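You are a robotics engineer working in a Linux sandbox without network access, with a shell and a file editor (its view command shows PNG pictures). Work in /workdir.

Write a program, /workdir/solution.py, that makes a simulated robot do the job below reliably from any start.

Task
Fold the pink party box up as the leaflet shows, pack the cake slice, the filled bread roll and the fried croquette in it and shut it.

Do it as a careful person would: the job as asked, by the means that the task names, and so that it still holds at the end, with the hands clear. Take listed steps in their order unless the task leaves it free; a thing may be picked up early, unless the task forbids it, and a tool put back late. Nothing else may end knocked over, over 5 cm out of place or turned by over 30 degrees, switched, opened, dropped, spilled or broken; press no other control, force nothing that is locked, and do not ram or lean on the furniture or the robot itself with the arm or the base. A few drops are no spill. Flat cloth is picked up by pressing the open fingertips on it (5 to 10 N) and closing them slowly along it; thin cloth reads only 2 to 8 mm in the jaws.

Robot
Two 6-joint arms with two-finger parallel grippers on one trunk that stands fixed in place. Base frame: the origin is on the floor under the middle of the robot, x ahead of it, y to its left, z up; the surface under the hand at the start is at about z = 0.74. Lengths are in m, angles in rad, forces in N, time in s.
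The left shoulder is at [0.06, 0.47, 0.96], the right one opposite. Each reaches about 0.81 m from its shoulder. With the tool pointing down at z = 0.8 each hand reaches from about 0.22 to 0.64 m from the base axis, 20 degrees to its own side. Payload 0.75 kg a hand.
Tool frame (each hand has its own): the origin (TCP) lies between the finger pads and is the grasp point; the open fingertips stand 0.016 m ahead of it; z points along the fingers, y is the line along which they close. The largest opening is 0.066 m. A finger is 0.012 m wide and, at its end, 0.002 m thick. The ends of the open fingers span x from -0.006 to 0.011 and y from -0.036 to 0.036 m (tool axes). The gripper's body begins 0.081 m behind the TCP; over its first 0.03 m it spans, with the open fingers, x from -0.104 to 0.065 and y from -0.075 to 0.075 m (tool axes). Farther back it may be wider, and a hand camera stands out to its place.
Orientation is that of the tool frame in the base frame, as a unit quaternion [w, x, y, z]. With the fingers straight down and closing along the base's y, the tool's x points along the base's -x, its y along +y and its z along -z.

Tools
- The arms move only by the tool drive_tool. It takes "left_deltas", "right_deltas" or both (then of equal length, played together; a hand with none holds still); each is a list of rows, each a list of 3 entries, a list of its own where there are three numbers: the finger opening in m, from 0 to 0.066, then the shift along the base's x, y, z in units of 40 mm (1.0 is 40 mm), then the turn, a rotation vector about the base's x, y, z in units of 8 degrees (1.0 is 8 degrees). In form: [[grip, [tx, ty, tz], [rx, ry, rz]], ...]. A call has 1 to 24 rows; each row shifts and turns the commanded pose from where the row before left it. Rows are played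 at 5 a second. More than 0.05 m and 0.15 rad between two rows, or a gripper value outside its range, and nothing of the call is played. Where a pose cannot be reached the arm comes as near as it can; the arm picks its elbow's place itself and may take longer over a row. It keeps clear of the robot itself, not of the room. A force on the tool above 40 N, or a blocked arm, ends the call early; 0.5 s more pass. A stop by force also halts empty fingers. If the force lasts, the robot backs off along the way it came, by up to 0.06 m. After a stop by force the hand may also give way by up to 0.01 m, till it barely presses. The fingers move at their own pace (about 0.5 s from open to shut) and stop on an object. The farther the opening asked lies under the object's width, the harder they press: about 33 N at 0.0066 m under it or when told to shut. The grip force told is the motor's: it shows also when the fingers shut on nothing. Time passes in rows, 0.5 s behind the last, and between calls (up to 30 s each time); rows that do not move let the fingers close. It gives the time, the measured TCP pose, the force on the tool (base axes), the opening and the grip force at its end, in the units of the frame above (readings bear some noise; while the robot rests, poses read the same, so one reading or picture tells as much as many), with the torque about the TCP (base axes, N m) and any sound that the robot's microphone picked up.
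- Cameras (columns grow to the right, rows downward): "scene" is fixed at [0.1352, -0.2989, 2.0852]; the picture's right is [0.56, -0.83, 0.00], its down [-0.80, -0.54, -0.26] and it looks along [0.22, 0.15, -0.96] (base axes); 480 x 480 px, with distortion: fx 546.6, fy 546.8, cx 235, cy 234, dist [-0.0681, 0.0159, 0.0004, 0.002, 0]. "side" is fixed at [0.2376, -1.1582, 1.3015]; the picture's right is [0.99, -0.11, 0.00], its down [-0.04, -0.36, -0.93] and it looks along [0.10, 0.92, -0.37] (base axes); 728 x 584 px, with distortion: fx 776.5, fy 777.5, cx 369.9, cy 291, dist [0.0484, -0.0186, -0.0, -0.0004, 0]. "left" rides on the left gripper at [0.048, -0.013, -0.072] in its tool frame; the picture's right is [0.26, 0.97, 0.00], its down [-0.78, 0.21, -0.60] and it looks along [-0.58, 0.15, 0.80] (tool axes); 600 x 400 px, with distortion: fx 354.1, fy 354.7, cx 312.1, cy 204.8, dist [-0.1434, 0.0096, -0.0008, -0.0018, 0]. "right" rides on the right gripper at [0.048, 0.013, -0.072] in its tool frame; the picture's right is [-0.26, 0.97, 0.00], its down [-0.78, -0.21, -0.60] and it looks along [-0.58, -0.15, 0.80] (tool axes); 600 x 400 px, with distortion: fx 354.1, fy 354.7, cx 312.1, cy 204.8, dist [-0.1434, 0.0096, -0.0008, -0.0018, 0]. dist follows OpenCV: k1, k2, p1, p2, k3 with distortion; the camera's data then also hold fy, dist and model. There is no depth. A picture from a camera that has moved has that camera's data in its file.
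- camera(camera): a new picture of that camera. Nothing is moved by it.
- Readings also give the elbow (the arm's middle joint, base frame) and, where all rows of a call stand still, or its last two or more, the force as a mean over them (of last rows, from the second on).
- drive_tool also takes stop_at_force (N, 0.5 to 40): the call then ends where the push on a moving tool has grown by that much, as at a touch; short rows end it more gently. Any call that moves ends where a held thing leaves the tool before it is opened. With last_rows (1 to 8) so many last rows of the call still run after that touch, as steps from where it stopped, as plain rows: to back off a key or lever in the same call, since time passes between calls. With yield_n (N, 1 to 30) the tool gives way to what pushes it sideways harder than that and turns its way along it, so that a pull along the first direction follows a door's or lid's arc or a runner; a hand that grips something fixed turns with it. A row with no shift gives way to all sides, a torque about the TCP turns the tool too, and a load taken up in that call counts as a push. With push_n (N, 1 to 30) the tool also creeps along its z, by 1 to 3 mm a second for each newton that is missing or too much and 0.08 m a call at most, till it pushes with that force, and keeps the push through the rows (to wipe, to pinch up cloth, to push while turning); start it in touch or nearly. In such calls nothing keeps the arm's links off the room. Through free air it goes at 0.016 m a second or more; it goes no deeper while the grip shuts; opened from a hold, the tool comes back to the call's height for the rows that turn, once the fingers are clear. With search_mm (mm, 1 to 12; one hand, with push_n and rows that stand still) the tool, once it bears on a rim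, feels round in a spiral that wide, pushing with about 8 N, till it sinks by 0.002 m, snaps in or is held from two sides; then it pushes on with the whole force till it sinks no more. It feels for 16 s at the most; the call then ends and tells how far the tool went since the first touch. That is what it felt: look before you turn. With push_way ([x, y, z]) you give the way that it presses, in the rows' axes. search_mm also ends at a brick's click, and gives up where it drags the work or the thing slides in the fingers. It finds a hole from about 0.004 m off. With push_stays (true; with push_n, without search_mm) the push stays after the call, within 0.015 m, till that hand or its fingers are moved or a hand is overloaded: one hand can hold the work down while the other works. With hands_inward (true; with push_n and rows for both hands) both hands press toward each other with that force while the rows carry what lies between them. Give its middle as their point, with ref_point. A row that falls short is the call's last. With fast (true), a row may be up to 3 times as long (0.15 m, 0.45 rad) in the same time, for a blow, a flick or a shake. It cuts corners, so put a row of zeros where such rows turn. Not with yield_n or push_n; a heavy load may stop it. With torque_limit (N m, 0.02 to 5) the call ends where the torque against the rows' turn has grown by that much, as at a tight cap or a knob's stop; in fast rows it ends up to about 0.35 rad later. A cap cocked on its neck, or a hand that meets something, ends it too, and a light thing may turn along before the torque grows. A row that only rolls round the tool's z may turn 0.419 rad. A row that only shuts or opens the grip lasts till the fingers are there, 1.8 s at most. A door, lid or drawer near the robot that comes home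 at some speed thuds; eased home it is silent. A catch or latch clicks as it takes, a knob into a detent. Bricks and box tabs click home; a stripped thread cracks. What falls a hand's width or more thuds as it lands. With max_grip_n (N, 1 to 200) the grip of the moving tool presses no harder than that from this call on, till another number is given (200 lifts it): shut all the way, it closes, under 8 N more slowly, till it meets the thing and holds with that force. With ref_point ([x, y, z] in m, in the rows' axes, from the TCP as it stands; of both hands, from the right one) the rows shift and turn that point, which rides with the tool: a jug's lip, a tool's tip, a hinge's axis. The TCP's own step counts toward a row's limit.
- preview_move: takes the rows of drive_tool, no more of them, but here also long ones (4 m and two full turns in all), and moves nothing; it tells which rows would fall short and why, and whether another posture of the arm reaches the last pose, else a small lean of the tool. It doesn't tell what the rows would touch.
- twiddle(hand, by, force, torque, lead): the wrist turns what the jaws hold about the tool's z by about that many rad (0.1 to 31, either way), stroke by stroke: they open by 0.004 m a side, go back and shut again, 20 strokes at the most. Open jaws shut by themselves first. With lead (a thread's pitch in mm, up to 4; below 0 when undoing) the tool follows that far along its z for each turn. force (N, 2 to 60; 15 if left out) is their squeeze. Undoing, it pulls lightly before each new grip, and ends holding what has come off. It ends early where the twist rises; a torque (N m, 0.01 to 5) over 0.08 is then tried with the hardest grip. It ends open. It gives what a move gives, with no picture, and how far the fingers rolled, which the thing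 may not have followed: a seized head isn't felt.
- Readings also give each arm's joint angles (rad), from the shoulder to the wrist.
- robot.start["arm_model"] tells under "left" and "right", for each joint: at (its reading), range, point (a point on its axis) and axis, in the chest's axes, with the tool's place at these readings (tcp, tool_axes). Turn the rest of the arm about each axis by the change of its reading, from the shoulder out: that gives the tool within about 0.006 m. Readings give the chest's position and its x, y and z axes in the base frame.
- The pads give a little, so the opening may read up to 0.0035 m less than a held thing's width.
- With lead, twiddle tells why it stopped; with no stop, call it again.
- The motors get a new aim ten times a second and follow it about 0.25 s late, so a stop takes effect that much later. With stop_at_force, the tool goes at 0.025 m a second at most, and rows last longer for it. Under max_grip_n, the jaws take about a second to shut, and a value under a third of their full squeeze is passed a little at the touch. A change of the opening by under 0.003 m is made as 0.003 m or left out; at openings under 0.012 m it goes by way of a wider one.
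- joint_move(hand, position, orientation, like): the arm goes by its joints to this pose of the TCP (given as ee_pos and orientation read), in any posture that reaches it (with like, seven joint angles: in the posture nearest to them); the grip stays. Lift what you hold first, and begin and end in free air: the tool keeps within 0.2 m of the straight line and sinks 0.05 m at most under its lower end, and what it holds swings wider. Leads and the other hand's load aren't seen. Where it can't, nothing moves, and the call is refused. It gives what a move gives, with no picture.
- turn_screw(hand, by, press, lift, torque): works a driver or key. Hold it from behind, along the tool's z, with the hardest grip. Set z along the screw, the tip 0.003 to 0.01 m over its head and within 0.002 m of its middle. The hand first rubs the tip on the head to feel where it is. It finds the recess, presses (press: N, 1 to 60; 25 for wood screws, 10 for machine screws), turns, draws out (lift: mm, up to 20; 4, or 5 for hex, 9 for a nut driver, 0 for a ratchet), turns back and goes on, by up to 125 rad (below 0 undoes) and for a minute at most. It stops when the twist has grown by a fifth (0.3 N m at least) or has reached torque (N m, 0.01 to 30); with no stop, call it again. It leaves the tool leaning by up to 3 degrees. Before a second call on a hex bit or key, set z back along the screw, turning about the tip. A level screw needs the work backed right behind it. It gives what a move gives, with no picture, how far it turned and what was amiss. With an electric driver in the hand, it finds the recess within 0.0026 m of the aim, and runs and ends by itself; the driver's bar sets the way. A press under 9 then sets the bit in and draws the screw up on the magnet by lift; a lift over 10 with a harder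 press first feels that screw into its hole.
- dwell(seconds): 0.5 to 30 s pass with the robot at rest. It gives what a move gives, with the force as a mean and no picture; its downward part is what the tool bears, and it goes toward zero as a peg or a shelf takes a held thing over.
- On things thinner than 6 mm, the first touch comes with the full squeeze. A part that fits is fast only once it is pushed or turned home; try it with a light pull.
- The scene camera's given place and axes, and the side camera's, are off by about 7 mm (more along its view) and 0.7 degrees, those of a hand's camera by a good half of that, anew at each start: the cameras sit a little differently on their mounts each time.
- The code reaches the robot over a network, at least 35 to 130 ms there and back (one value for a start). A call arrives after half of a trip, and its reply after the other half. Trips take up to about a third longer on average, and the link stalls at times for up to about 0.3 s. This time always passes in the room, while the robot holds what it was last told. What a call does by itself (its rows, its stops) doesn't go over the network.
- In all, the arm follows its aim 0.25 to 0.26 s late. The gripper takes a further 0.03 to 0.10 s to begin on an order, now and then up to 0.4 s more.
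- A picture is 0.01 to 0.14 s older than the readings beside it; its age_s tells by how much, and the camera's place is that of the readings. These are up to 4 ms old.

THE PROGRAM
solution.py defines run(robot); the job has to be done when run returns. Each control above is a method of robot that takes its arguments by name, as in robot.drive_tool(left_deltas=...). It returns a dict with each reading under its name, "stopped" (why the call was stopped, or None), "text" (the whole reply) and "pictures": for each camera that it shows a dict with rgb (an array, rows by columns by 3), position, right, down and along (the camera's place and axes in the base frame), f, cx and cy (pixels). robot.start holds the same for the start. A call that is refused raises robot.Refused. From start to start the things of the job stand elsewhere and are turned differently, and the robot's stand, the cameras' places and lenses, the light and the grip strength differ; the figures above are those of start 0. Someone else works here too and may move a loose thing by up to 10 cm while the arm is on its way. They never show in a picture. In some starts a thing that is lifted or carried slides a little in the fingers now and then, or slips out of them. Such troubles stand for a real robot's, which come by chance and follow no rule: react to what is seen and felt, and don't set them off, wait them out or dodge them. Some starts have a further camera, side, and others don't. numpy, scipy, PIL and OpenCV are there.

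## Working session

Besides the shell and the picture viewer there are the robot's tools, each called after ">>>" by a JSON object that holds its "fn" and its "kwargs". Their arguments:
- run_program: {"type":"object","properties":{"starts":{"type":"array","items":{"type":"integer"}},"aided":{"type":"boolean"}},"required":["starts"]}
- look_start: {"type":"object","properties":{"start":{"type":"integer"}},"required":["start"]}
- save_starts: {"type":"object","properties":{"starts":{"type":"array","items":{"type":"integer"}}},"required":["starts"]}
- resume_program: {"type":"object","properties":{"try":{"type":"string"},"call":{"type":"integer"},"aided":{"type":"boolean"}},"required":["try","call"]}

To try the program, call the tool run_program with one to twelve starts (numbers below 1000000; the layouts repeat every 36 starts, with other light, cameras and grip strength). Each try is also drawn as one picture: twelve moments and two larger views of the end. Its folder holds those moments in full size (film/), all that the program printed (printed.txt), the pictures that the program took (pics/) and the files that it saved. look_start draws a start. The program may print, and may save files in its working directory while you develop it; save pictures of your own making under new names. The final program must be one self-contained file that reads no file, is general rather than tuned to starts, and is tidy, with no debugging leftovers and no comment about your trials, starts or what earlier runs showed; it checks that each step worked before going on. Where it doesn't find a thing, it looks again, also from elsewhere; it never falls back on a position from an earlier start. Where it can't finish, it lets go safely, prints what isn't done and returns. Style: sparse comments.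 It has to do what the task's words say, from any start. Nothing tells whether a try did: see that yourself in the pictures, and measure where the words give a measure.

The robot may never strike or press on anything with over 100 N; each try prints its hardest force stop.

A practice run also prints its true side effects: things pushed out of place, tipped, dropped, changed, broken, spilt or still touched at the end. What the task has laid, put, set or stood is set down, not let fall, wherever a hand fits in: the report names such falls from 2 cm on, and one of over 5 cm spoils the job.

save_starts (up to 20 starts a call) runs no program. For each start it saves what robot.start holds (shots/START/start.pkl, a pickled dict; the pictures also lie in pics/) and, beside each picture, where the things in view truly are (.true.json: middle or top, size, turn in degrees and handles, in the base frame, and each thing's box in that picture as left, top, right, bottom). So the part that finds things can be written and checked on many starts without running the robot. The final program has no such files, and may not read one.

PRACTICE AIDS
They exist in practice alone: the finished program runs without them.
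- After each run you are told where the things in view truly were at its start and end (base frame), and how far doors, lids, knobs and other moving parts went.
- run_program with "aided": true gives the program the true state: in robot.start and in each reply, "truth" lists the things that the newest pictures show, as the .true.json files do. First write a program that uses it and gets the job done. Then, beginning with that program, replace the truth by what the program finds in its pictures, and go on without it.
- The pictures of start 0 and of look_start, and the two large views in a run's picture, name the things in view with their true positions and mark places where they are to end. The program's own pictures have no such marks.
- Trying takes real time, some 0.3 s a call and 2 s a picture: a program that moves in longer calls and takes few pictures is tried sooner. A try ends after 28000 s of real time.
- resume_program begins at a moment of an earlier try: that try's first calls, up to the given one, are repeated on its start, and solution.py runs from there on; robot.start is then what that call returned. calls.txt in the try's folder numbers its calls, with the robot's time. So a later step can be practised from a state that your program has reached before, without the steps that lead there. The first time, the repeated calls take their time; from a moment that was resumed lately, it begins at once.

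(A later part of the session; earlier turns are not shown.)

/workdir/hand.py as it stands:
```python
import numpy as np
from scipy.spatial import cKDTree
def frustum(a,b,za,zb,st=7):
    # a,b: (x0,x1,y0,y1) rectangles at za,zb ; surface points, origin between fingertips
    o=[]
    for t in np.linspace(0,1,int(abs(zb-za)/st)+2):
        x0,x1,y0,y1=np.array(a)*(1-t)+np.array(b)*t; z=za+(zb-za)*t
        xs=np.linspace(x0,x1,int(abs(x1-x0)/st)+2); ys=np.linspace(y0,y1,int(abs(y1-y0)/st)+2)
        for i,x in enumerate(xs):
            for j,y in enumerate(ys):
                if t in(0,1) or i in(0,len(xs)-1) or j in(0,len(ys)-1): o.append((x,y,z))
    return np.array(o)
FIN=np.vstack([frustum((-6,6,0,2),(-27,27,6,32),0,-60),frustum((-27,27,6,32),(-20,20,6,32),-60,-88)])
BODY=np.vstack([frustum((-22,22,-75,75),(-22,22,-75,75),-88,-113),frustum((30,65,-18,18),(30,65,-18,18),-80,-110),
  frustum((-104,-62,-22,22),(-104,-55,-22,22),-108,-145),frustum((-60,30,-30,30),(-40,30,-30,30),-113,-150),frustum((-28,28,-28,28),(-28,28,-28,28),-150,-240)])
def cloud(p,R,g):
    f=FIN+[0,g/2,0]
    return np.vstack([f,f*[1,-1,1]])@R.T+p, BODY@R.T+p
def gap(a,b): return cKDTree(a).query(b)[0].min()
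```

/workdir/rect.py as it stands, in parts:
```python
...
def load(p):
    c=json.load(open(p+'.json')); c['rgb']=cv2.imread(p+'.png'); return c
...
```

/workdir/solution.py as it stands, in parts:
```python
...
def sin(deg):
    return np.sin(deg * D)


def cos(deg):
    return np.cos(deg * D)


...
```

```bash
cd /workdir; cat dev/see.py; cat dev/e8.py; cat vt.py
```

```text
CREASES = list(PANELS)[1:]


def outline_samples(spacing=6):
    """Points along every panel's outline: its number, the point, and the way out of the panel there."""
    rows = []
    for number, (_, _, _, outline) in enumerate(PANELS.values()):
        corners = np.array(outline, float)
        sense = np.sign(cv2.contourArea(corners.astype(np.float32), True))
        for a, b in zip(corners, np.roll(corners, -1, 0)):
            n, (dx, dy) = int(np.linalg.norm(b - a) / spacing), unit(b - a)
            rows += [(number, *(a + (b - a) * (i + 0.5) / n), dy * sense, -dx * sense) for i in range(n)]
    rows = np.array(rows)
    return rows[:, 0].astype(int), np.c_[rows[:, 1:3], 0 * rows[:, 0]], np.c_[rows[:, 3:], 0 * rows[:, 0]]


PANEL_OF, EDGE_POINTS, EDGE_OUT = outline_samples()


def sample(image, pixels):
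    pixels = pixels.astype(np.float32)
    return cv2.remap(image, pixels[..., 0], pixels[..., 1], cv2.INTER_LINEAR, borderMode=cv2.BORDER_REPLICATE)


class Picture:
    def __init__(self, name, data, arm=None):
        self.name, self.arm = name, arm
        self.rgb = cv2.GaussianBlur(data['rgb'].astype(np.float32), (0, 0), 0.7) + 4
        r, g, b = self.rgb.transpose(2, 0, 1)
        self.light = (r + g + b) / 3
        self.light /= np.percentile(self.light, 85)
        self.pink = (r + 1.7 * b - 2.7 * g) / (r + g + b) * 3
        self.size = np.array(r.shape[::-1])
        self.K = np.array([[data['f'], 0, data['cx']], [0, data.get('fy', data['f']), data['cy']], [0, 0, 1]])
        self.dist = np.array(data.get('dist', np.zeros(5)), float)
        self.mount = np.array(data['position']) * 1000, frame(np.array(data['along']), np.array(data['down']))
        if arm:
            self.q = arm.q - arm.offset
            p, R, _ = arm.kin.forward(self.q)
            self.mount = R.T @ (self.mount[0] - p), R.T @ self.mount[1]

    def place(self, error, offset=None):
        """Put the camera where it truly is, given the errors of its mount and of the arm's joints."""
        p, R = self.arm.kin.forward(self.q + offset)[:2] if self.arm else (np.zeros(3), np.eye(3))
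        self.tool = p, R
        self.p, self.R = p + R @ (self.mount[0] + error[:3]), R @ turn(error[3:]) @ self.mount[1]

    def project(self, points):
        local = (points - self.p) @ self.R
        xy = local[..., :2] / np.maximum(local[..., 2:], 1)
        xy /= np.maximum(1, np.linalg.norm(xy, axis=-1, keepdims=True) / 1.5)
        x, y = xy[..., 0], xy[..., 1]
        k1, k2, p1, p2, k3 = self.dist
        r = x * x + y * y
        radial = 1 + r * (k1 + r * (k2 + r * k3))
        return np.stack([x * radial + 2 * p1 * x * y + p2 * (r + 2 * x * x),
                         y * radial + p1 * (r + 2 * y * y) + 2 * p2 * x * y], -1) * self.K[[0, 1], [0, 1]] + self.K[:2, 2]

    def locate(self, pixels, height):
        """The points at this height above the table that these pixels show."""
        xy = cv2.undistortPoints(np.reshape(pixels, (-1, 1, 2)).astype(float), self.K, self.dist)[:, 0]
        rays = np.c_[xy, np.ones(len(xy))] @ self.R.T
        return self.p + rays * (TABLE + height - self.p[2]) / rays[:, 2:]

    def shows(self, pixels, border=4):
        return ((pixels > border) & (pixels < self.size - 1 - border)).all(-1)

    def edges(self, pixels, normals, reach):
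        """How far out along each normal the card ends against the table, and whether it does so clearly."""
        steps = np.arange(-reach - 5, reach + 6)
        line = pixels[:, None] + normals[:, None] * steps[:, None]
        pink, light = sample(self.pink, line), sample(self.light, line)
        n = len(steps) - 10
        def part(values, *offsets):
            return np.mean([values[:, 5 + k:5 + k + n] for k in offsets], 0)
        drop = part(pink, -3, -2, -1) - part(pink, 1, 2, 3)
        good = (drop > 0.17) & (part(pink, -3, -2) > 0.15) & (np.minimum(part(light, 3, 4), part(light, 5)) > 0.45)
        good &= self.shows(line[:, 5:-5], 5)
        best = np.argmax(good * drop * (1 - 0.5 * np.abs(steps[5:-5]) / reach), 1)
        near = np.clip(best[:, None] + np.arange(2, 9), 0, len(steps) - 1)
        slope = np.maximum(-np.diff(np.take_along_axis(pink, near, 1)), 0) ** 2 + 1e-9
        return steps[5 + best] + slope @ np.arange(-2.5, 3) / slope.sum(1), good[np.arange(len(best)), best]


class Estimate:
    """The blank's pose and fold angles with the errors of the cameras and joints, in one Kalman filter."""
    BOX, FOLDS = np.arange(3), np.arange(3, 18)
    CAMERA = {'scene': np.arange(18, 24), 'left': np.arange(24, 30), 'right': np.arange(30, 36)}
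    OFFSET = {'left': np.arange(36, 42), 'right': np.arange(42, 48)}
    DELTA = np.r_[np.full(18, 0.1), np.tile([0.1] * 3 + [1e-4] * 3, 3), np.full(12, 1e-4)]

    def __init__(self):
        self.x = np.zeros(48)
        self.P = np.diag(np.r_[500, 500, 90, [0.5] * 15, 7, 7, 12, [0.7 * D] * 3, ([2.5] * 3 + [0.4 * D] * 3) * 2,
                               np.array([1, 1, 1, 2, 2, 3] * 2) * D] ** 2)

    @property
    def box(self):
        return Pose(*self.x[self.BOX])

    @property
    def angles(self):
        return dict(zip(CREASES, self.x[self.FOLDS]))

    def put(self, index, values, spread):
        self.x[index] = values
        self.P[index], self.P[:, index] = 0, 0
        self.loosen(index, spread)

    def loosen(self, index, spread):
        self.P[index, index] += np.square(spread)

    def fold(self, angles, spread=5):
        self.put(self.FOLDS[[CREASES.index(name) for name in angles]], list(angles.values()), spread)

    def place(self, picture, x=None):
        x = self.x if x is None else x
        picture.place(x[self.CAMERA[picture.name]], x[self.OFFSET[picture.name]] if picture.arm else None)
        return picture

    def frames(self, x):
        box = Pose(*x[self.BOX])
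        R, t = map(np.array, zip(*panel_frames(dict(zip(CREASES, x[self.FOLDS]))).values()))
        return box.R @ R, t @ box.R.T + box.c

    def silhouette(self, picture, x):
        """The mask of the card's faces, and their outline samples (in the blank's axes) that lie on its rim."""
        R, t = self.frames(x)
        local = EDGE_POINTS + Z * 3 * (np.einsum('ni,ni->n', R[:, :, 2], self.place(picture, x).p - t) > 1.5)[PANEL_OF, None]
        R, t = R[PANEL_OF], t[PANEL_OF]
        points = np.einsum('nij,nj->ni', R, local) + t
        pixels = picture.project(points)
        mask = np.zeros(picture.size[::-1], np.uint8)
        for number in range(len(PANELS)):
            cv2.fillPoly(mask, [np.round(pixels[PANEL_OF == number] * 8).astype(np.int32)], 1, shift=3)
        out, along = (picture.project(points + np.einsum('nij,nj->ni', R, way)) - pixels for way in (EDGE_OUT, np.cross(Z, EDGE_OUT)))
        normals = along[:, ::-1] * [1, -1] / (np.linalg.norm(along, axis=1, keepdims=True) + 1e-9)
        normals *= np.sign(np.sum(normals * out, 1, keepdims=True))
        scale = picture.K[0, 0] / np.linalg.norm(points - picture.p, axis=1)
        steps = np.c_[-2 - scale, -4 - scale, 2 + 2 * scale, 3 + 4 * scale, 4 + 7 * scale]
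        cover = sample(mask, pixels[:, None] + normals[:, None] * steps[..., None])
        rim = np.nonzero(picture.shows(pixels) & (cover == [1, 1, 0, 0, 0]).all(1))[0]
        return mask, rim, local[rim], normals[rim], scale[rim]

    def update(self, x, predict, measured, weights, active):
        """One step of the iterated filter from x; gives the new state and its covariance."""
        now, J = predict(x), np.zeros((len(measured), len(x)))
        for i in active:
            J[:, i] = (predict(x + np.eye(len(x))[i] * self.DELTA[i]) - now) / self.DELTA[i]
        P = np.linalg.inv(np.linalg.inv(self.P) + J.T * weights @ J)
        return self.x + P @ (J.T * weights) @ (measured - now + J @ (x - self.x)), P

    def fit(self, picture, reaches):
        """Fit the card's rim to the picture. Gives the state, its covariance, and which rim samples agree or disagree."""
        x, P = self.x, self.P
        active = np.r_[self.BOX, self.FOLDS, self.CAMERA[picture.name], self.OFFSET.get(picture.name, self.BOX[:0])]
        for reach in reaches:
            _, rim, local, normals, scale = self.silhouette(picture, x)
            if len(rim) < 8:
                return self.x, self.P, rim[:0], rim
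            def pixels(x):
                R, t = self.frames(x)
                return self.place(picture, x).project(np.einsum('nij,nj->ni', R[PANEL_OF[rim]], local) + t[PANEL_OF[rim]])
            def predict(x):
                return np.sum(pixels(x) * normals, 1)
            start = pixels(x)
            miss, found = picture.edges(start, normals, reach)
            noise = 0.4 + 0.5 * scale
            weights = found / (3 * noise + reach / 2 - 1) ** 2 / (1 + (miss / (noise + reach / 3)) ** 2) ** 2
            x, P = self.update(x, predict, predict(x) + miss, weights, active)
        lit = sample(picture.light, start[:, None] + normals[:, None] * np.array([[-3], [5]])).min(1) > 0.45
        agree = found & (np.abs(miss) < 2 * noise)
        self.debug = start, normals, miss, found, agree, lit, rim, scale
        return x, P, rim[agree], rim[lit & ~agree]

    def fit_fingers(self, picture):
        """Find the camera's mount from the corners of the open fingertips."""
        corners = np.array([[6.0, -33.4, -0.3], [5.9, 32.1, -0.3]]) * [1, picture.arm.side, 1]
        def predict(x):
            p, R = self.place(picture, x).tool
            return picture.project(corners @ R.T + p).ravel()
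        pixels, (p, R) = predict(self.x).reshape(2, 2), picture.tool
        for i, corner in enumerate(corners):
            way = sum(unit(pixels[i] - picture.project(R @ (corner + d) + p)) for d in ((10, 4 * np.sign(corner[1]), -30), (-12, 0, 0)))
            grid = pixels[i] + np.stack(np.meshgrid(*[np.arange(-30, 30, 0.25)] * 2), -1)
            light = sample(picture.rgb.max(2), grid)
            dark, bright = np.percentile(light, (5, 90))
            points = grid[light < (dark + bright) / 2]
            tip = points[np.argmax(points @ way)]
            if bright < 2 * dark or np.abs(tip - pixels[i]).max() > 28:
                return False
            pixels[i] = tip
        if abs(np.linalg.norm(pixels[1] - pixels[0]) / np.linalg.norm(np.diff(predict(self.x).reshape(2, 2), axis=0)) - 1) > 0.09:
            return False
        x = self.x
        for _ in range(2):
            x, P = self.update(x, predict, pixels.ravel(), np.ones(4), self.CAMERA[picture.name])
        self.x, self.P = x, P
        return True

    def search(self, picture, yaws, radius=np.inf):
        """The pose at which the card's shape best covers what is pink, found in a plan view at 4 mm a pixel."""
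        grid = np.stack(np.meshgrid(np.arange(-200, 1100, 4.0), np.arange(-800, 1000, 4.0), [TABLE + 3], indexing='ij'), -1)[:, :, 0]
        pixels = self.place(picture).project(grid)
        pink = sample(picture.pink, pixels) > 0.17
        votes = np.where(pink, 1.0, -1.0 * (sample(picture.light, pixels) > 0.45)) * picture.shows(pixels)
        centre = self.x[:2] if radius < np.inf else np.array([400, 100])
        i, j = np.round((centre - grid[0, 0, :2]) / 4).astype(int)
        best = []
        for yaw in yaws:
            x = np.r_[grid[i, j, :2], yaw, self.x[3:]]
            shape = sample(self.silhouette(picture, x)[0], pixels[i - 80:i + 81, j - 80:j + 81])
            score = cv2.matchTemplate(votes.astype(np.float32), shape.astype(np.float32), cv2.TM_CCORR) / shape.sum()
            score[np.linalg.norm(grid[80:-80, 80:-80, :2] - centre, axis=2) > radius] = -1
            best.append((score.max(), *grid[80:-80, 80:-80].reshape(-1, 3)[score.argmax(), :2], yaw))
        return max(best)
def job(m):
    m.pic('side'); box=m.box(); out=box.y
    arm, other = m.left, m.right
    R=arm.aim()[1]; shift=pad(R,-out)
    def way(path):
        return [at(on_lid(box, 0, a, 50 / sin(max(a[1], 58))) + arc(0, out, sum(a), 0, -2) + shift, push=arc(0, out, sum(a), 0, -4)) for a in path]
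    for p, a in (((-49, 82), 66), ((-51, 71), 76)):
        m.go({other: [at(box(0, *p) - out * 3, push=out * 2, step=8)], arm: way([(90, a)])}, tag=f'tuck{p}'); m.pic('side')
    m.go({other: [at(box(0, -100, 92))]}, tag='off'); m.pic('side')
    for path in (((90, 83),), ((90, 90),)):
        m.go({arm: way(path)}, tag=f'{path[-1]}'); m.pic('side')
    m.go({other: [at(box(0, -40, 92)), at(box(0, -40, 62),step=6),at(push=-Z*10)]}, hold=15, tag='home'); m.pic('side')
    m.go({arm: [at(arm.tip + Z * 120 + out * 10, step=10)],other:[at(other.tip),at(other.tip+Z*100,step=10)]}, tag='up'); m.pic('side'); m.say('')
    m.go({arm: [at()]}, hold=22, tag='wait'); m.pic('scene'); m.say('')
    m.go({arm: [at()]}, hold=100, tag='wait'); m.pic('side'); m.say('')
import sys,pickle,json,glob,time
STATE=None
for n in ['core','model','see']: exec(open(f'dev/{n}.py').read())
np.set_printoptions(precision=1,suppress=True,linewidth=160)
def draw(E,pic,x=None,k=1):
    im=cv2.resize(np.clip(pic.rgb[...,::-1],0,255).astype(np.uint8),None,fx=k,fy=k,interpolation=cv2.INTER_CUBIC)
    start,normals,miss,found,agree,lit,rim,scale=E.debug
    for p,n,m_,f,a,l in zip(start,normals,miss,found,agree,lit):
        cv2.circle(im,tuple(np.round(((p+0.5)*k-0.5)*8).astype(int)),10,(0,200,0) if a else (0,0,255) if l else (255,128,0),-1,cv2.LINE_AA,3)
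    return im
def truth(d):
    T={}
    for f in glob.glob(d+'/*.true.json'):
        j=json.load(open(f))
        for t in (j if isinstance(j,list) else j['things']): T[t['name']]=t
    return T
if __name__=='__main__':
  ims=[]
  for k in map(int,sys.argv[1:]):
    st=pickle.load(open(f'shots/{k}/start.pkl','rb')); E=Estimate(); t0=time.time()
    arms={n:Arm(st,n) for n in('left','right')}
    sc=Picture('scene',st['pictures']['scene']); s=E.search(sc,range(-180,180,4)); E.put(E.BOX,s[1:],(25,25,3)); t1=time.time()
    E.x,E.P,a,b=E.fit(sc,(6,4,3,2,2)); im=draw(E,sc); tb=truth(f'shots/{k}/pics')['pink party box']; tb=np.r_[np.array(tb['centre'][:2])*1000,tb['yaw']]
    o=f'{k:2d} score {s[0]:.2f} {len(a)}/{len(b)} err {E.x[:3]-tb}'
    for n in('right','left'):
        p=Picture(n,st['pictures'][n],arms[n]); ok=E.fit_fingers(p); o+=f' {n[0]}{int(ok)} {E.x[E.CAMERA[n]][:3]}'
    x,P,a,b=E.fit(p,(50,35,20,12,8,5,4,3)); E.place(p,x)
    o+=f' {len(a)}/{len(b)} err {x[:3]-tb} dq {x[E.OFFSET["left"]]/D} tip {p.tool[0]-arms["left"].tip+np.r_[tb[:2]-x[:2],0]}'
    print(o); ims.append(np.hstack([cv2.resize(im,(400,400)),draw(E,p)]))
  print(t1-t0,time.time()-t1)
  if len(ims)<=6: cv2.imwrite('v/a.png',np.vstack([np.hstack(ims[i:i+2]) for i in range(0,len(ims),2)]))
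```

View /workdir/v/a.png

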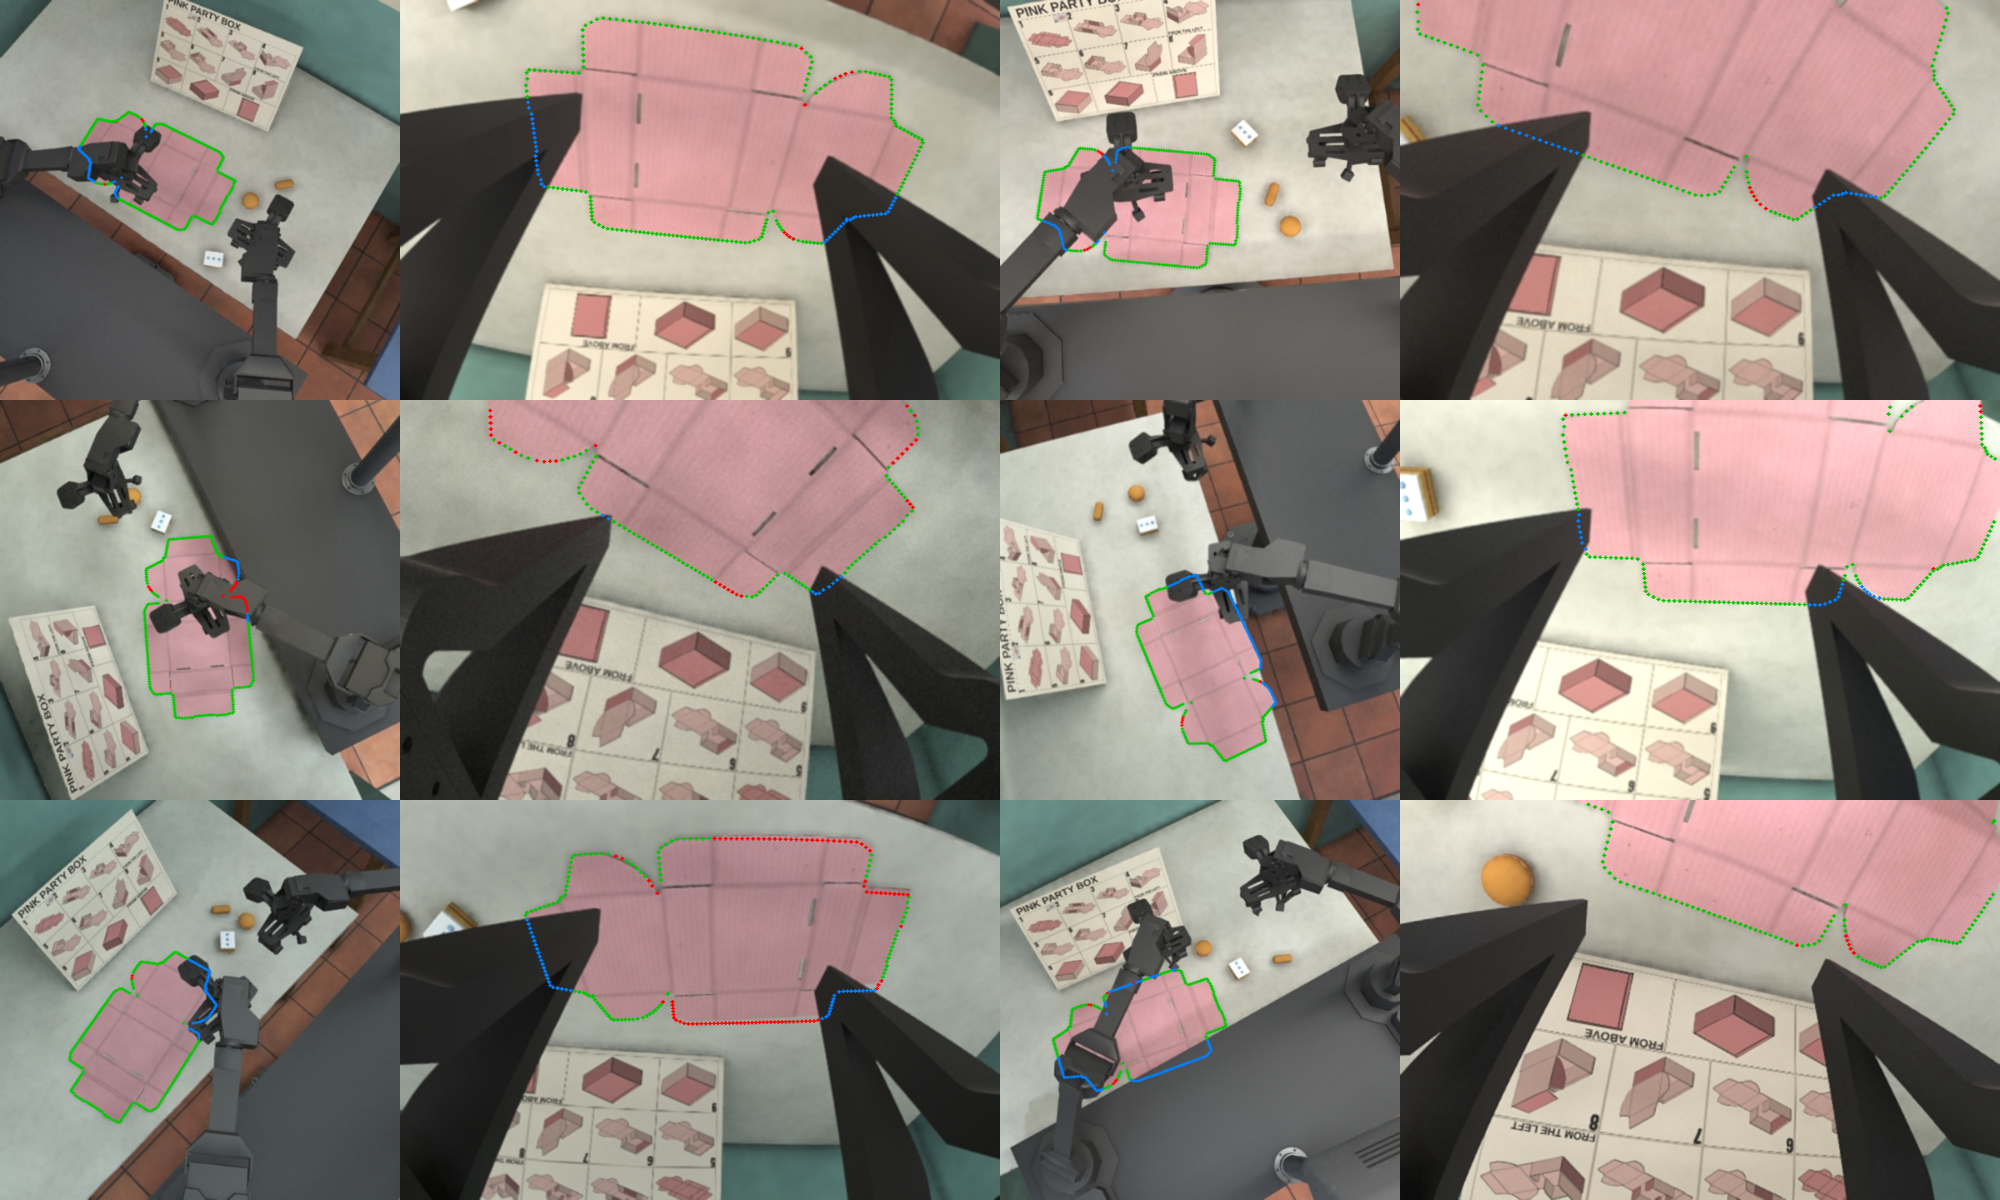

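```bash
cd /workdir; ls runs/058_start0 runs/058_start0/pics | head -40; cat shots/0/pics/000_scene.true.json | head -c 4000; cat mont.py; cat dry.py
```

```text
runs/058_start0:
calls.txt
film
film.png
pics
printed.txt
solution.py
state.pkl

runs/058_start0/pics:
302_side.json
302_side.png
303_side.json
303_side.png
305_side.json
305_side.png
307_side.json
307_side.png
309_side.json
309_side.png
311_side.json
311_side.png
313_side.json
313_side.png
315_side.json
315_side.png
318_side.json
318_side.png
320_scene.json
320_scene.png
326_side.json
326_side.png
{"time_s": 0.0, "things": [{"name": "pink party box", "centre": [0.442, 0.023, 0.741], "size": [0.163, 0.133, 0.003], "yaw": 6.0, "tilt": 0, "foot_top_z": [0.74, 0.743], "box": [167, 173, 241, 249]}, {"name": "cake slice", "centre": [0.299, -0.232, 0.754], "size": [0.054, 0.042, 0.028], "yaw": -64.0, "tilt": 0, "foot_top_z": [0.74, 0.768], "box": [244, 300, 268, 321]}, {"name": "pink party box inside", "top": [0.442, 0.025, 0.743], "size": [0.136, 0.096], "yaw": 6.0}, {"name": "filled bread roll", "centre": [0.508, -0.228, 0.754], "size": [0.051, 0.051, 0.028], "yaw": -114.0, "tilt": 0, "foot_top_z": [0.74, 0.768], "box": [290, 231, 311, 251]}, {"name": "fried croquette", "centre": [0.609, -0.286, 0.75], "size": [0.058, 0.024, 0.021], "yaw": 136.0, "tilt": 0, "foot_top_z": [0.74, 0.761], "box": [329, 215, 353, 228]}, {"name": "pink party box left side", "centre": [0.332, 0.012, 0.741], "moves": "turns", "axis": [-0.11, 0.99, 0.0], "pivot": [0.361, 0.015, 0.741], "now": -0.0, "shut_open": [90.0, 0.0], "box": [155, 234, 210, 269]}, {"name": "pink party box inner wall", "centre": [0.459, -0.136, 0.741], "handles": [[0.461, -0.156, 0.741]], "moves": "turns", "axis": [-0.99, -0.11, 0.0], "pivot": [0.456, -0.107, 0.741], "now":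 -0.0, "shut_open": [90.0, 0.0], "box": [234, 207, 282, 269]}, {"name": "pink party box left front ear", "centre": [0.342, -0.08, 0.741], "handles": [[0.355, -0.102, 0.741]], "moves": "turns", "axis": [-0.99, -0.11, 0.0], "pivot": [0.338, -0.051, 0.741], "now": -0.0, "shut_open": [90.0, 0.0], "box": [199, 250, 230, 276]}, {"name": "pink party box left back ear", "centre": [0.322, 0.104, 0.741], "handles": [[0.331, 0.128, 0.741]], "moves": "turns", "axis": [0.99, 0.11, 0.0], "pivot": [0.325, 0.075, 0.741], "now": 0.0, "shut_open": [90.0, 0.0], "box": [142, 227, 162, 244]}, {"name": "pink party box wall top", "centre": [0.455, -0.104, 0.741], "moves": "turns", "axis": [-0.99, -0.11, 0.0], "pivot": [0.455, -0.1, 0.741], "now": -0.0, "shut_open": [90.0, 0.0], "box": [232, 206, 263, 260]}, {"name": "pink party box front wall", "centre": [0.452, -0.072, 0.741], "moves": "turns", "axis": [-0.99, -0.11, 0.0], "pivot": [0.449, -0.043, 0.741], "now": -0.0, "shut_open": [90.0, 0.0], "box": [211, 195, 262, 260]}, {"name": "pink party box back wall", "centre": [0.432, 0.119, 0.741], "moves": "turns", "axis": [0.99, 0.11, 0.0], "pivot": [0.435, 0.09, 0.741], "now": -0.0, "shut_open": [90.0, 0.0], "box": [158, 170, 196, 223]}, {"name": "pink party box left lid wing", "centre": [0.324, 0.201, 0.741], "handles": [[0.302, 0.214, 0.741]], "moves": "turns", "axis": [-0.11, 0.99, 0.0], "pivot": [0.346, 0.201, 0.741], "now": 0.0, "shut_open": [90.0, 0.0], "box": [112, 213, 133, 220]}, {"name": "pink party box lid", "centre": [0.422, 0.209, 0.741], "moves": "turns", "axis": [0.99, 0.11, 0.0], "pivot": [0.429, 0.147, 0.741], "now": -0.0, "shut_open": [90.0, 0.0], "box": [121, 145, 163, 180]}, {"name": "pink party box right side", "centre": [0.552, 0.035, 0.741], "moves": "turns", "axis": [0.11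, -0.99, 0.0], "pivot": [0.523, 0.032, 0.741], "now": -0.0, "shut_open": [90.0, 0.0], "box": [198, 155, 250, 194]}, {"name": "pink party box right front ear", "centre": [0.562, -0.057, 0.741], "handles": [[0.56, -0.08, 0.741]], "moves": "turns", "axis": [-0.99, -0.11, 0.0], "pivot": [0.559, -0.028, 0.741], "now": -0.0, "shut_open": [90.0, 0.0], "box": [241, 177, 269, 203]}]}import sys,glob,cv2,numpy as np,os
# usage: mont.py run cols scale name[:x0,y0,x1,y1] ...
run=sorted(glob.glob('runs/*'))[-1] if sys.argv[1]=='last' else glob.glob(f'runs/{sys.argv[1]}_*')[0]
if os.path.exists("v/a.png"): os.remove("v/a.png")
cols=int(sys.argv[2]); W=int(sys.argv[3]); ims=[]
for a in sys.argv[4:]:
    n,_,c=a.partition(':')
    for f in sorted(glob.glob(f'{run}/pics/{n}.png') or glob.glob(f'{run}/{n}.png')):
        im=cv2.imread(f)
        if c: x0,y0,x1,y1=map(int,c.split(',')); im=im[y0:y1,x0:x1]
        im=cv2.resize(im,(W,int(W*im.shape[0]/im.shape[1])),interpolation=cv2.INTER_CUBIC if W>im.shape[1] else cv2.INTER_AREA)
        cv2.putText(im,os.path.basename(f)[:-4],(4,16),0,0.55,(0,255,255),2); ims.append(im)
rows=[]
for i in range(0,len(ims),cols):
    r=ims[i:i+cols]; H=max(x.shape[0] for x in r)
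    r=[np.pad(x,((0,H-x.shape[0]),(0,0),(0,0))) for x in r]+[np.zeros((H,W,3),np.uint8)]*(cols-len(r))
    rows.append(np.hstack(r))
cv2.imwrite('v/a.png',np.vstack(rows))
import sys,pickle
from hand import *
STATE=None
for n in ['core','model','dbg']+sys.argv[1].split(',')+[sys.argv[2]]: exec(open(f'dev/{n}.py').read())
def boxcloud(pose,angles):
    o={}
    for n,(R,t) in panel_frames(angles).items():
        poly=np.array(PANELS[n][3],np.float32); lo,hi=poly.min(0),poly.max(0)
        g=[(x,y,1.5) for x in np.linspace(lo[0],hi[0],int((hi[0]-lo[0])/5)+2) for y in np.linspace(lo[1],hi[1],int((hi[1]-lo[1])/5)+2) if cv2.pointPolygonTest(poly,(float(x),float(y)),True)>-0.5]
        o[n]=(np.array(g)@R.T+t)@pose.R.T+pose.c
    return o
class Dry(Motion):
    def __init__(s):
        st=pickle.load(open('shots/0/start.pkl','rb')); super().__init__(None,st); s.mem={}; s.n=0; s.angles={}; s.pose=Pose(*map(float,sys.argv[3:6])); s.strict=False; s.T={}
        for a in(s.left,s.right):
            a.read=lambda r,a=a:(setattr(a,'q',a.aim_q.copy()),setattr(a,'tip',a.aim()[0]),setattr(a,'R',a.aim()[1]),setattr(a,'width',a.grip))
            def row(p,R,g,f,a=a,old=a.row):
                r=old(p,R,g,f); a.trace.append((p,R,g,a.aim_q.copy())); return r
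            a.row=row
    def drive(s,**k): return {'stopped':None,'text':''}
    def pic(s,c): pass
    def say(s,t): pass
    def box(s): return s.pose
    def go(s,ways,tag=None,**k):
        for a in(s.left,s.right): a.trace=[]
        super().go(ways,**k); s.n+=1
        n=max(len(a.trace) for a in(s.left,s.right))
        for a in(s.left,s.right): a.trace=a.trace or [(*a.aim(),a.grip,a.aim_q)]*n
        bc=boxcloud(s.pose,s.angles); names=[k for k,v in bc.items() for _ in v]; tree=cKDTree(np.vstack(list(bc.values())))
        hh=999; w={a:dict(tab=999,plat=999,lim=999,q5=999,reach=0,body=(999,''),fin=(999,''),far=0) for a in ways}
        for i in range(n):
            c={a:cloud(*a.trace[i][:3]) for a in(s.left,s.right)}
            hh=min(hh,gap(*[np.vstack(v) for v in c.values()]))
            for a in ways:
                p,R,g,q=a.trace[i]; f,b=c[a]; d=w[a]; al=np.vstack([f,b])
                d['tab']=min(d['tab'],b[:,2].min()-TABLE); d['plat']=min(d['plat'],np.maximum(al[:,0]-184,al[:,2]-833).min())
                d['far']=max(d['far'],(al[:,0]-0.5*(al[:,2]-TABLE)).max())
                d['lim']=min(d['lim'],np.minimum(q-a.kin.range[:,0],a.kin.range[:,1]-q).min()/D); d['q5']=min(d['q5'],abs(q[4])/D); d['reach']=max(d['reach'],a.kin.reach(p,R))
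                for key,pts in(('body',b),('fin',f[(f-p)@R[:,2]<-20])):
                    dd,ii=tree.query(pts); j=dd.argmin()
                    if dd[j]<d[key][0]: d[key]=(dd[j],names[ii[j]])
        o=[]
        if hh<20: o.append(f'HH={hh:.0f}')
        for a,d in w.items():
            for k,t in(('tab',25),('plat',15),('lim',10),('q5',20)):
                if d[k]<t: o.append(f'{a.name[0]}.{k}={d[k]:.0f}')
            if d['reach']>578: o.append(f"{a.name[0]}.reach={d['reach']:.0f}")
            if d['far']>515: o.append(f"{a.name[0]}.far={d['far']:.0f}")
            for k,t in(('body',15),('fin',6)):
                if d[k][0]<t: o.append(f"{a.name[0]}.{k}={d[k][0]:.0f}{d[k][1]}")
        if o: print(s.n,tag,n,'rows',*o)
m=Dry(); job(m); print('calls',m.n)
```

```bash
cd /workdir; python3 - <<'E'
import json,glob,numpy as np
for k in range(36):
    T={}
    for f in glob.glob(f'shots/{k}/pics/*.true.json'):
        for t in json.load(open(f))['things']: T[t['name']]=t
    b=T['pink party box']; c=np.array(b['centre'][:2]); a=np.radians(b['yaw']); R=np.array([[np.cos(a),-np.sin(a)],[np.sin(a),np.cos(a)]])
    def loc(n,key='pivot'):
        t=T.get('pink party box '+n); 
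        return np.round((np.array(t[key][:2])-c)@R*1000).astype(int).tolist() if t else None
    print(k,b['centre'][:2],b['yaw'],b['size'],T['pink party box inside']['size'],loc('lid'),loc('inner wall'),loc('right side','centre'),[T[n]['size'] if n in T else None for n in('cake slice','filled bread roll','fried croquette')])
E
```

```text
0 [0.442, 0.023] 6.0 [0.163, 0.133, 0.003] [0.136, 0.096] [0, 125] [0, -131] [111, 0] [[0.054, 0.042, 0.028], [0.051, 0.051, 0.028], [0.058, 0.024, 0.021]]
1 [0.387, 0.149] -9.0 [0.163, 0.133, 0.003] [0.136, 0.096] [1, 125] None [110, -1] [[0.054, 0.042, 0.028], [0.051, 0.051, 0.028], [0.058, 0.024, 0.021]]
2 [0.382, 0.255] 25.0 [0.163, 0.133, 0.003] [0.136, 0.096] [1, 124] [0, -131] [110, 0] [[0.054, 0.042, 0.028], [0.051, 0.051, 0.028], [0.058, 0.024, 0.021]]
3 [0.36, 0.214] 160.0 [0.163, 0.133, 0.003] [0.136, 0.096] [1, 125] None [111, 0] [[0.054, 0.042, 0.028], [0.051, 0.051, 0.028], [0.058, 0.024, 0.021]]
4 [0.396, 0.163] -23.0 [0.163, 0.133, 0.003] [0.136, 0.096] None [-1, -131] [111, -1] [[0.054, 0.042, 0.028], [0.051, 0.051, 0.028], [0.058, 0.024, 0.021]]
5 [0.333, 0.25] 1.0 [0.163, 0.133, 0.003] [0.136, 0.096] [-1, 124] None [111, 1] [[0.054, 0.042, 0.028], [0.051, 0.051, 0.028], [0.058, 0.024, 0.021]]
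6 [0.425, 0.331] -1.0 [0.163, 0.133, 0.003] [0.136, 0.096] [0, 124] [-1, -132] [111, 0] [[0.054, 0.042, 0.028], [0.051, 0.051, 0.028], [0.058, 0.024, 0.021]]
7 [0.395, 0.075] -41.0 [0.163, 0.133, 0.003] [0.136, 0.096] [0, 125] [1, -132] [111, 0] [[0.054, 0.042, 0.028], [0.051, 0.051, 0.028], [0.058, 0.024, 0.021]]
8 [0.377, 0.191] -33.0 [0.163, 0.133, 0.003] [0.136, 0.096] [0, 125] [0, -131] [111, 0] [[0.054, 0.042, 0.028], [0.051, 0.051, 0.028], [0.058, 0.024, 0.021]]
9 [0.465, 0.232] 18.0 [0.163, 0.133, 0.003] [0.136, 0.096] [1, 125] [-1, -131] [110, 0] [[0.054, 0.042, 0.028], [0.051, 0.051, 0.028], [0.058, 0.024, 0.021]]
10 [0.509, 0.27] -27.0 [0.163, 0.133, 0.003] [0.136, 0.096] None [1, -131] [110, 1] [[0.054, 0.042, 0.028], [0.051, 0.051, 0.028], [0.058, 0.024, 0.021]]
11 [0.364, 0.063] 30.0 [0.163, 0.133, 0.003] [0.136, 0.096] [0, 125] [-1, -131] [111, 0] [[0.054, 0.042, 0.028], [0.051, 0.051, 0.028], [0.058, 0.024, 0.021]]
12 [0.329, 0.137] -19.0 [0.163, 0.133, 0.003] [0.136, 0.096] [1, 124] [1, -132] [111, 0] [[0.054, 0.042, 0.028], [0.051, 0.051, 0.028], [0.058, 0.024, 0.021]]
13 [0.298, 0.002] -8.0 [0.163, 0.133, 0.003] [0.136, 0.096] [1, 125] [-1, -131] [111, 0] [[0.054, 0.042, 0.028], [0.051, 0.051, 0.028], [0.058, 0.024, 0.021]]
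14 [0.466, 0.001] -12.0 [0.163, 0.133, 0.003] [0.136, 0.096] [1, 124] [-1, -132] [111, -1] [[0.054, 0.042, 0.028], [0.051, 0.051, 0.028], [0.058, 0.024, 0.021]]
15 [0.326, 0.035] 21.0 [0.163, 0.133, 0.003] [0.136, 0.096] [0, 124] [0, -132] [110, 0] [[0.054, 0.042, 0.028], [0.051, 0.051, 0.028], [0.058, 0.024, 0.021]]
16 [0.331, 0.101] -21.0 [0.163, 0.133, 0.003] [0.136, 0.096] [-1, 125] [0, -132] [110, 1] [[0.054, 0.042, 0.028], [0.051, 0.051, 0.028], [0.058, 0.024, 0.021]]
17 [0.44, 0.062] -28.0 [0.163, 0.133, 0.003] [0.136, 0.096] None [1, -131] [110, 1] [[0.054, 0.042, 0.028], [0.051, 0.051, 0.028], [0.058, 0.024, 0.021]]
18 [0.422, 0.068] -13.0 [0.163, 0.133, 0.003] [0.136, 0.096] [-1, 125] [2, -131] [111, 1] [[0.054, 0.042, 0.028], [0.051, 0.051, 0.028], [0.058, 0.024, 0.021]]
19 [0.448, 0.253] -1.0 [0.163, 0.133, 0.003] [0.136, 0.096] [-1, 124] [1, -131] [110, 1] [[0.054, 0.042, 0.028], [0.051, 0.051, 0.028], [0.058, 0.024, 0.021]]
20 [0.416, 0.217] -21.0 [0.163, 0.133, 0.003] [0.136, 0.096] [0, 125] [-1, -131] [110, 0] [[0.054, 0.042, 0.028], [0.051, 0.051, 0.028], [0.058, 0.024, 0.021]]
21 [0.472, 0.189] -17.0 [0.163, 0.133, 0.003] [0.136, 0.096] None [0, -132] [111, -1] [[0.054, 0.042, 0.028], [0.051, 0.051, 0.028], [0.058, 0.024, 0.021]]
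22 [0.405, 0.223] -14.0 [0.163, 0.133, 0.003] [0.136, 0.096] [0, 125] [1, -132] [111, 0] [[0.054, 0.042, 0.028], [0.051, 0.051, 0.028], [0.058, 0.024, 0.021]]
23 [0.364, 0.012] -17.0 [0.163, 0.133, 0.003] [0.136, 0.096] [-2, 125] [0, -132] [110, 1] [[0.054, 0.042, 0.028], [0.051, 0.051, 0.028], [0.058, 0.024, 0.021]]
24 [0.474, 0.079] -16.0 [0.163, 0.133, 0.003] [0.136, 0.096] [1, 124] [-1, -131] [110, -1] [[0.054, 0.042, 0.028], [0.051, 0.051, 0.028], [0.058, 0.024, 0.021]]
25 [0.433, 0.354] 8.0 [0.163, 0.133, 0.003] [0.136, 0.096] None [1, -131] [111, 1] [[0.054, 0.042, 0.028], [0.051, 0.051, 0.028], [0.058, 0.024, 0.021]]
26 [0.308, 0.177] 16.0 [0.163, 0.133, 0.003] [0.136, 0.096] None [-1, -132] [110, 0] [[0.054, 0.042, 0.028], [0.051, 0.051, 0.028], [0.058, 0.024, 0.021]]
27 [0.48, 0.304] -168.0 [0.163, 0.133, 0.003] [0.136, 0.096] [-1, 125] None [111, 1] [[0.054, 0.042, 0.028], [0.051, 0.051, 0.028], [0.058, 0.024, 0.021]]
28 [0.444, 0.129] 26.0 [0.163, 0.133, 0.003] [0.136, 0.096] [0, 125] [0, -131] [111, -1] [[0.054, 0.042, 0.028], [0.051, 0.051, 0.028], [0.058, 0.024, 0.021]]
29 [0.484, 0.316] 176.0 [0.163, 0.133, 0.003] [0.136, 0.096] [1, 125] None [111, 0] [[0.054, 0.042, 0.028], [0.051, 0.051, 0.028], [0.058, 0.024, 0.021]]
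30 [0.445, 0.061] 13.0 [0.163, 0.133, 0.003] [0.136, 0.096] [1, 125] [-1, -131] [111, 0] [[0.054, 0.042, 0.028], [0.051, 0.051, 0.028], [0.058, 0.024, 0.021]]
31 [0.432, 0.037] 21.0 [0.163, 0.133, 0.003] [0.136, 0.096] [1, 125] [-1, -131] [110, -1] [[0.054, 0.042, 0.028], [0.051, 0.051, 0.028], [0.058, 0.024, 0.021]]
32 [0.493, 0.139] -1.0 [0.163, 0.133, 0.003] [0.136, 0.096] [0, 124] [0, -132] [110, 0] [[0.054, 0.042, 0.028], [0.051, 0.051, 0.028], [0.058, 0.024, 0.021]]
33 [0.505, 0.196] -19.0 [0.163, 0.133, 0.003] [0.136, 0.096] None [1, -132] None [[0.054, 0.042, 0.028], [0.051, 0.051, 0.028], [0.058, 0.024, 0.021]]
34 [0.304, 0.119] -9.0 [0.163, 0.133, 0.003] [0.136, 0.096] None [0, -132] [111, -1] [[0.054, 0.042, 0.028], [0.051, 0.051, 0.028], [0.058, 0.024, 0.021]]
35 [0.44, 0.063] 15.0 [0.163, 0.133, 0.003] [0.136, 0.096] [0, 125] [0, -131] [111, 0] [[0.054, 0.042, 0.028], [0.051, 0.051, 0.028], [0.058, 0.024, 0.021]]
```

```bash
cd /workdir; python3 vt.py 27 3; cat shots/27/pics/000_left.json; echo; cat shots/3/pics/000_left.json; echo; cat shots/0/pics/000_left.json; python3 -c "
import cv2
im=cv2.imread('v/a.png'); import numpy as np
cv2.imwrite('v/a.png',np.vstack([cv2.resize(im[:,400:1000],None,fx=2,fy=2),cv2.resize(im[:,1400:2000],None,fx=2,fy=2)]))"
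```

```text
27 score 0.84 178/2 err [18.8 -7.6 -0.4] r1 [ 1.  -0.1 -6.3] l1 [ 1.8 -0.5  0.3] 101/95 err [14.2 -1.1 -0.3] dq [ 0.4  0.1 -0.2 -5.5 -1.6 -3.2] tip [4.3 7.6 1.6]
 3 score 0.63 191/22 err [ 1.6 10.6 -1. ] r0 [0. 0. 0.] l0 [0. 0. 0.] 91/30 err [ 8.9 14.  -1.1] dq [ 0.1 -0.8 -0.5 -4.2  0.8  2. ] tip [ 1.9 -3.2  8.9]
0.37183690071105957 0.3238403797149658
{"position": [0.2553, 0.1715, 1.144], "right": [-0.2501, 0.9681, 0.0179], "down": [0.7852, 0.192, 0.5888], "along": [0.5666, 0.1613, -0.8081], "f": 354.1, "cx": 312.1, "cy": 204.8, "fy": 354.7, "dist": [-0.1434, 0.0096, -0.0008, -0.0018, 0], "model": "radial", "age_s": 0.02}
{"position": [0.272, 0.1421, 1.0881], "right": [-0.2521, 0.9675, 0.0202], "down": [0.7847, 0.1921, 0.5893], "along": [0.5663, 0.1644, -0.8076], "f": 354.1, "cx": 312.1, "cy": 204.8, "fy": 354.7, "dist": [-0.1434, 0.0096, -0.0008, -0.0018, 0], "model": "radial", "age_s": 0.128}
{"position": [0.242, -0.0093, 1.1345], "right": [-0.2507, 0.9678, 0.0225], "down": [0.7838, 0.1893, 0.5915], "along": [0.5682, 0.1659, -0.806], "f": 354.1, "cx": 312.1, "cy": 204.8, "fy": 354.7, "dist": [-0.1434, 0.0096, -0.0008, -0.0018, 0], "model": "radial", "age_s": 0.098}
```

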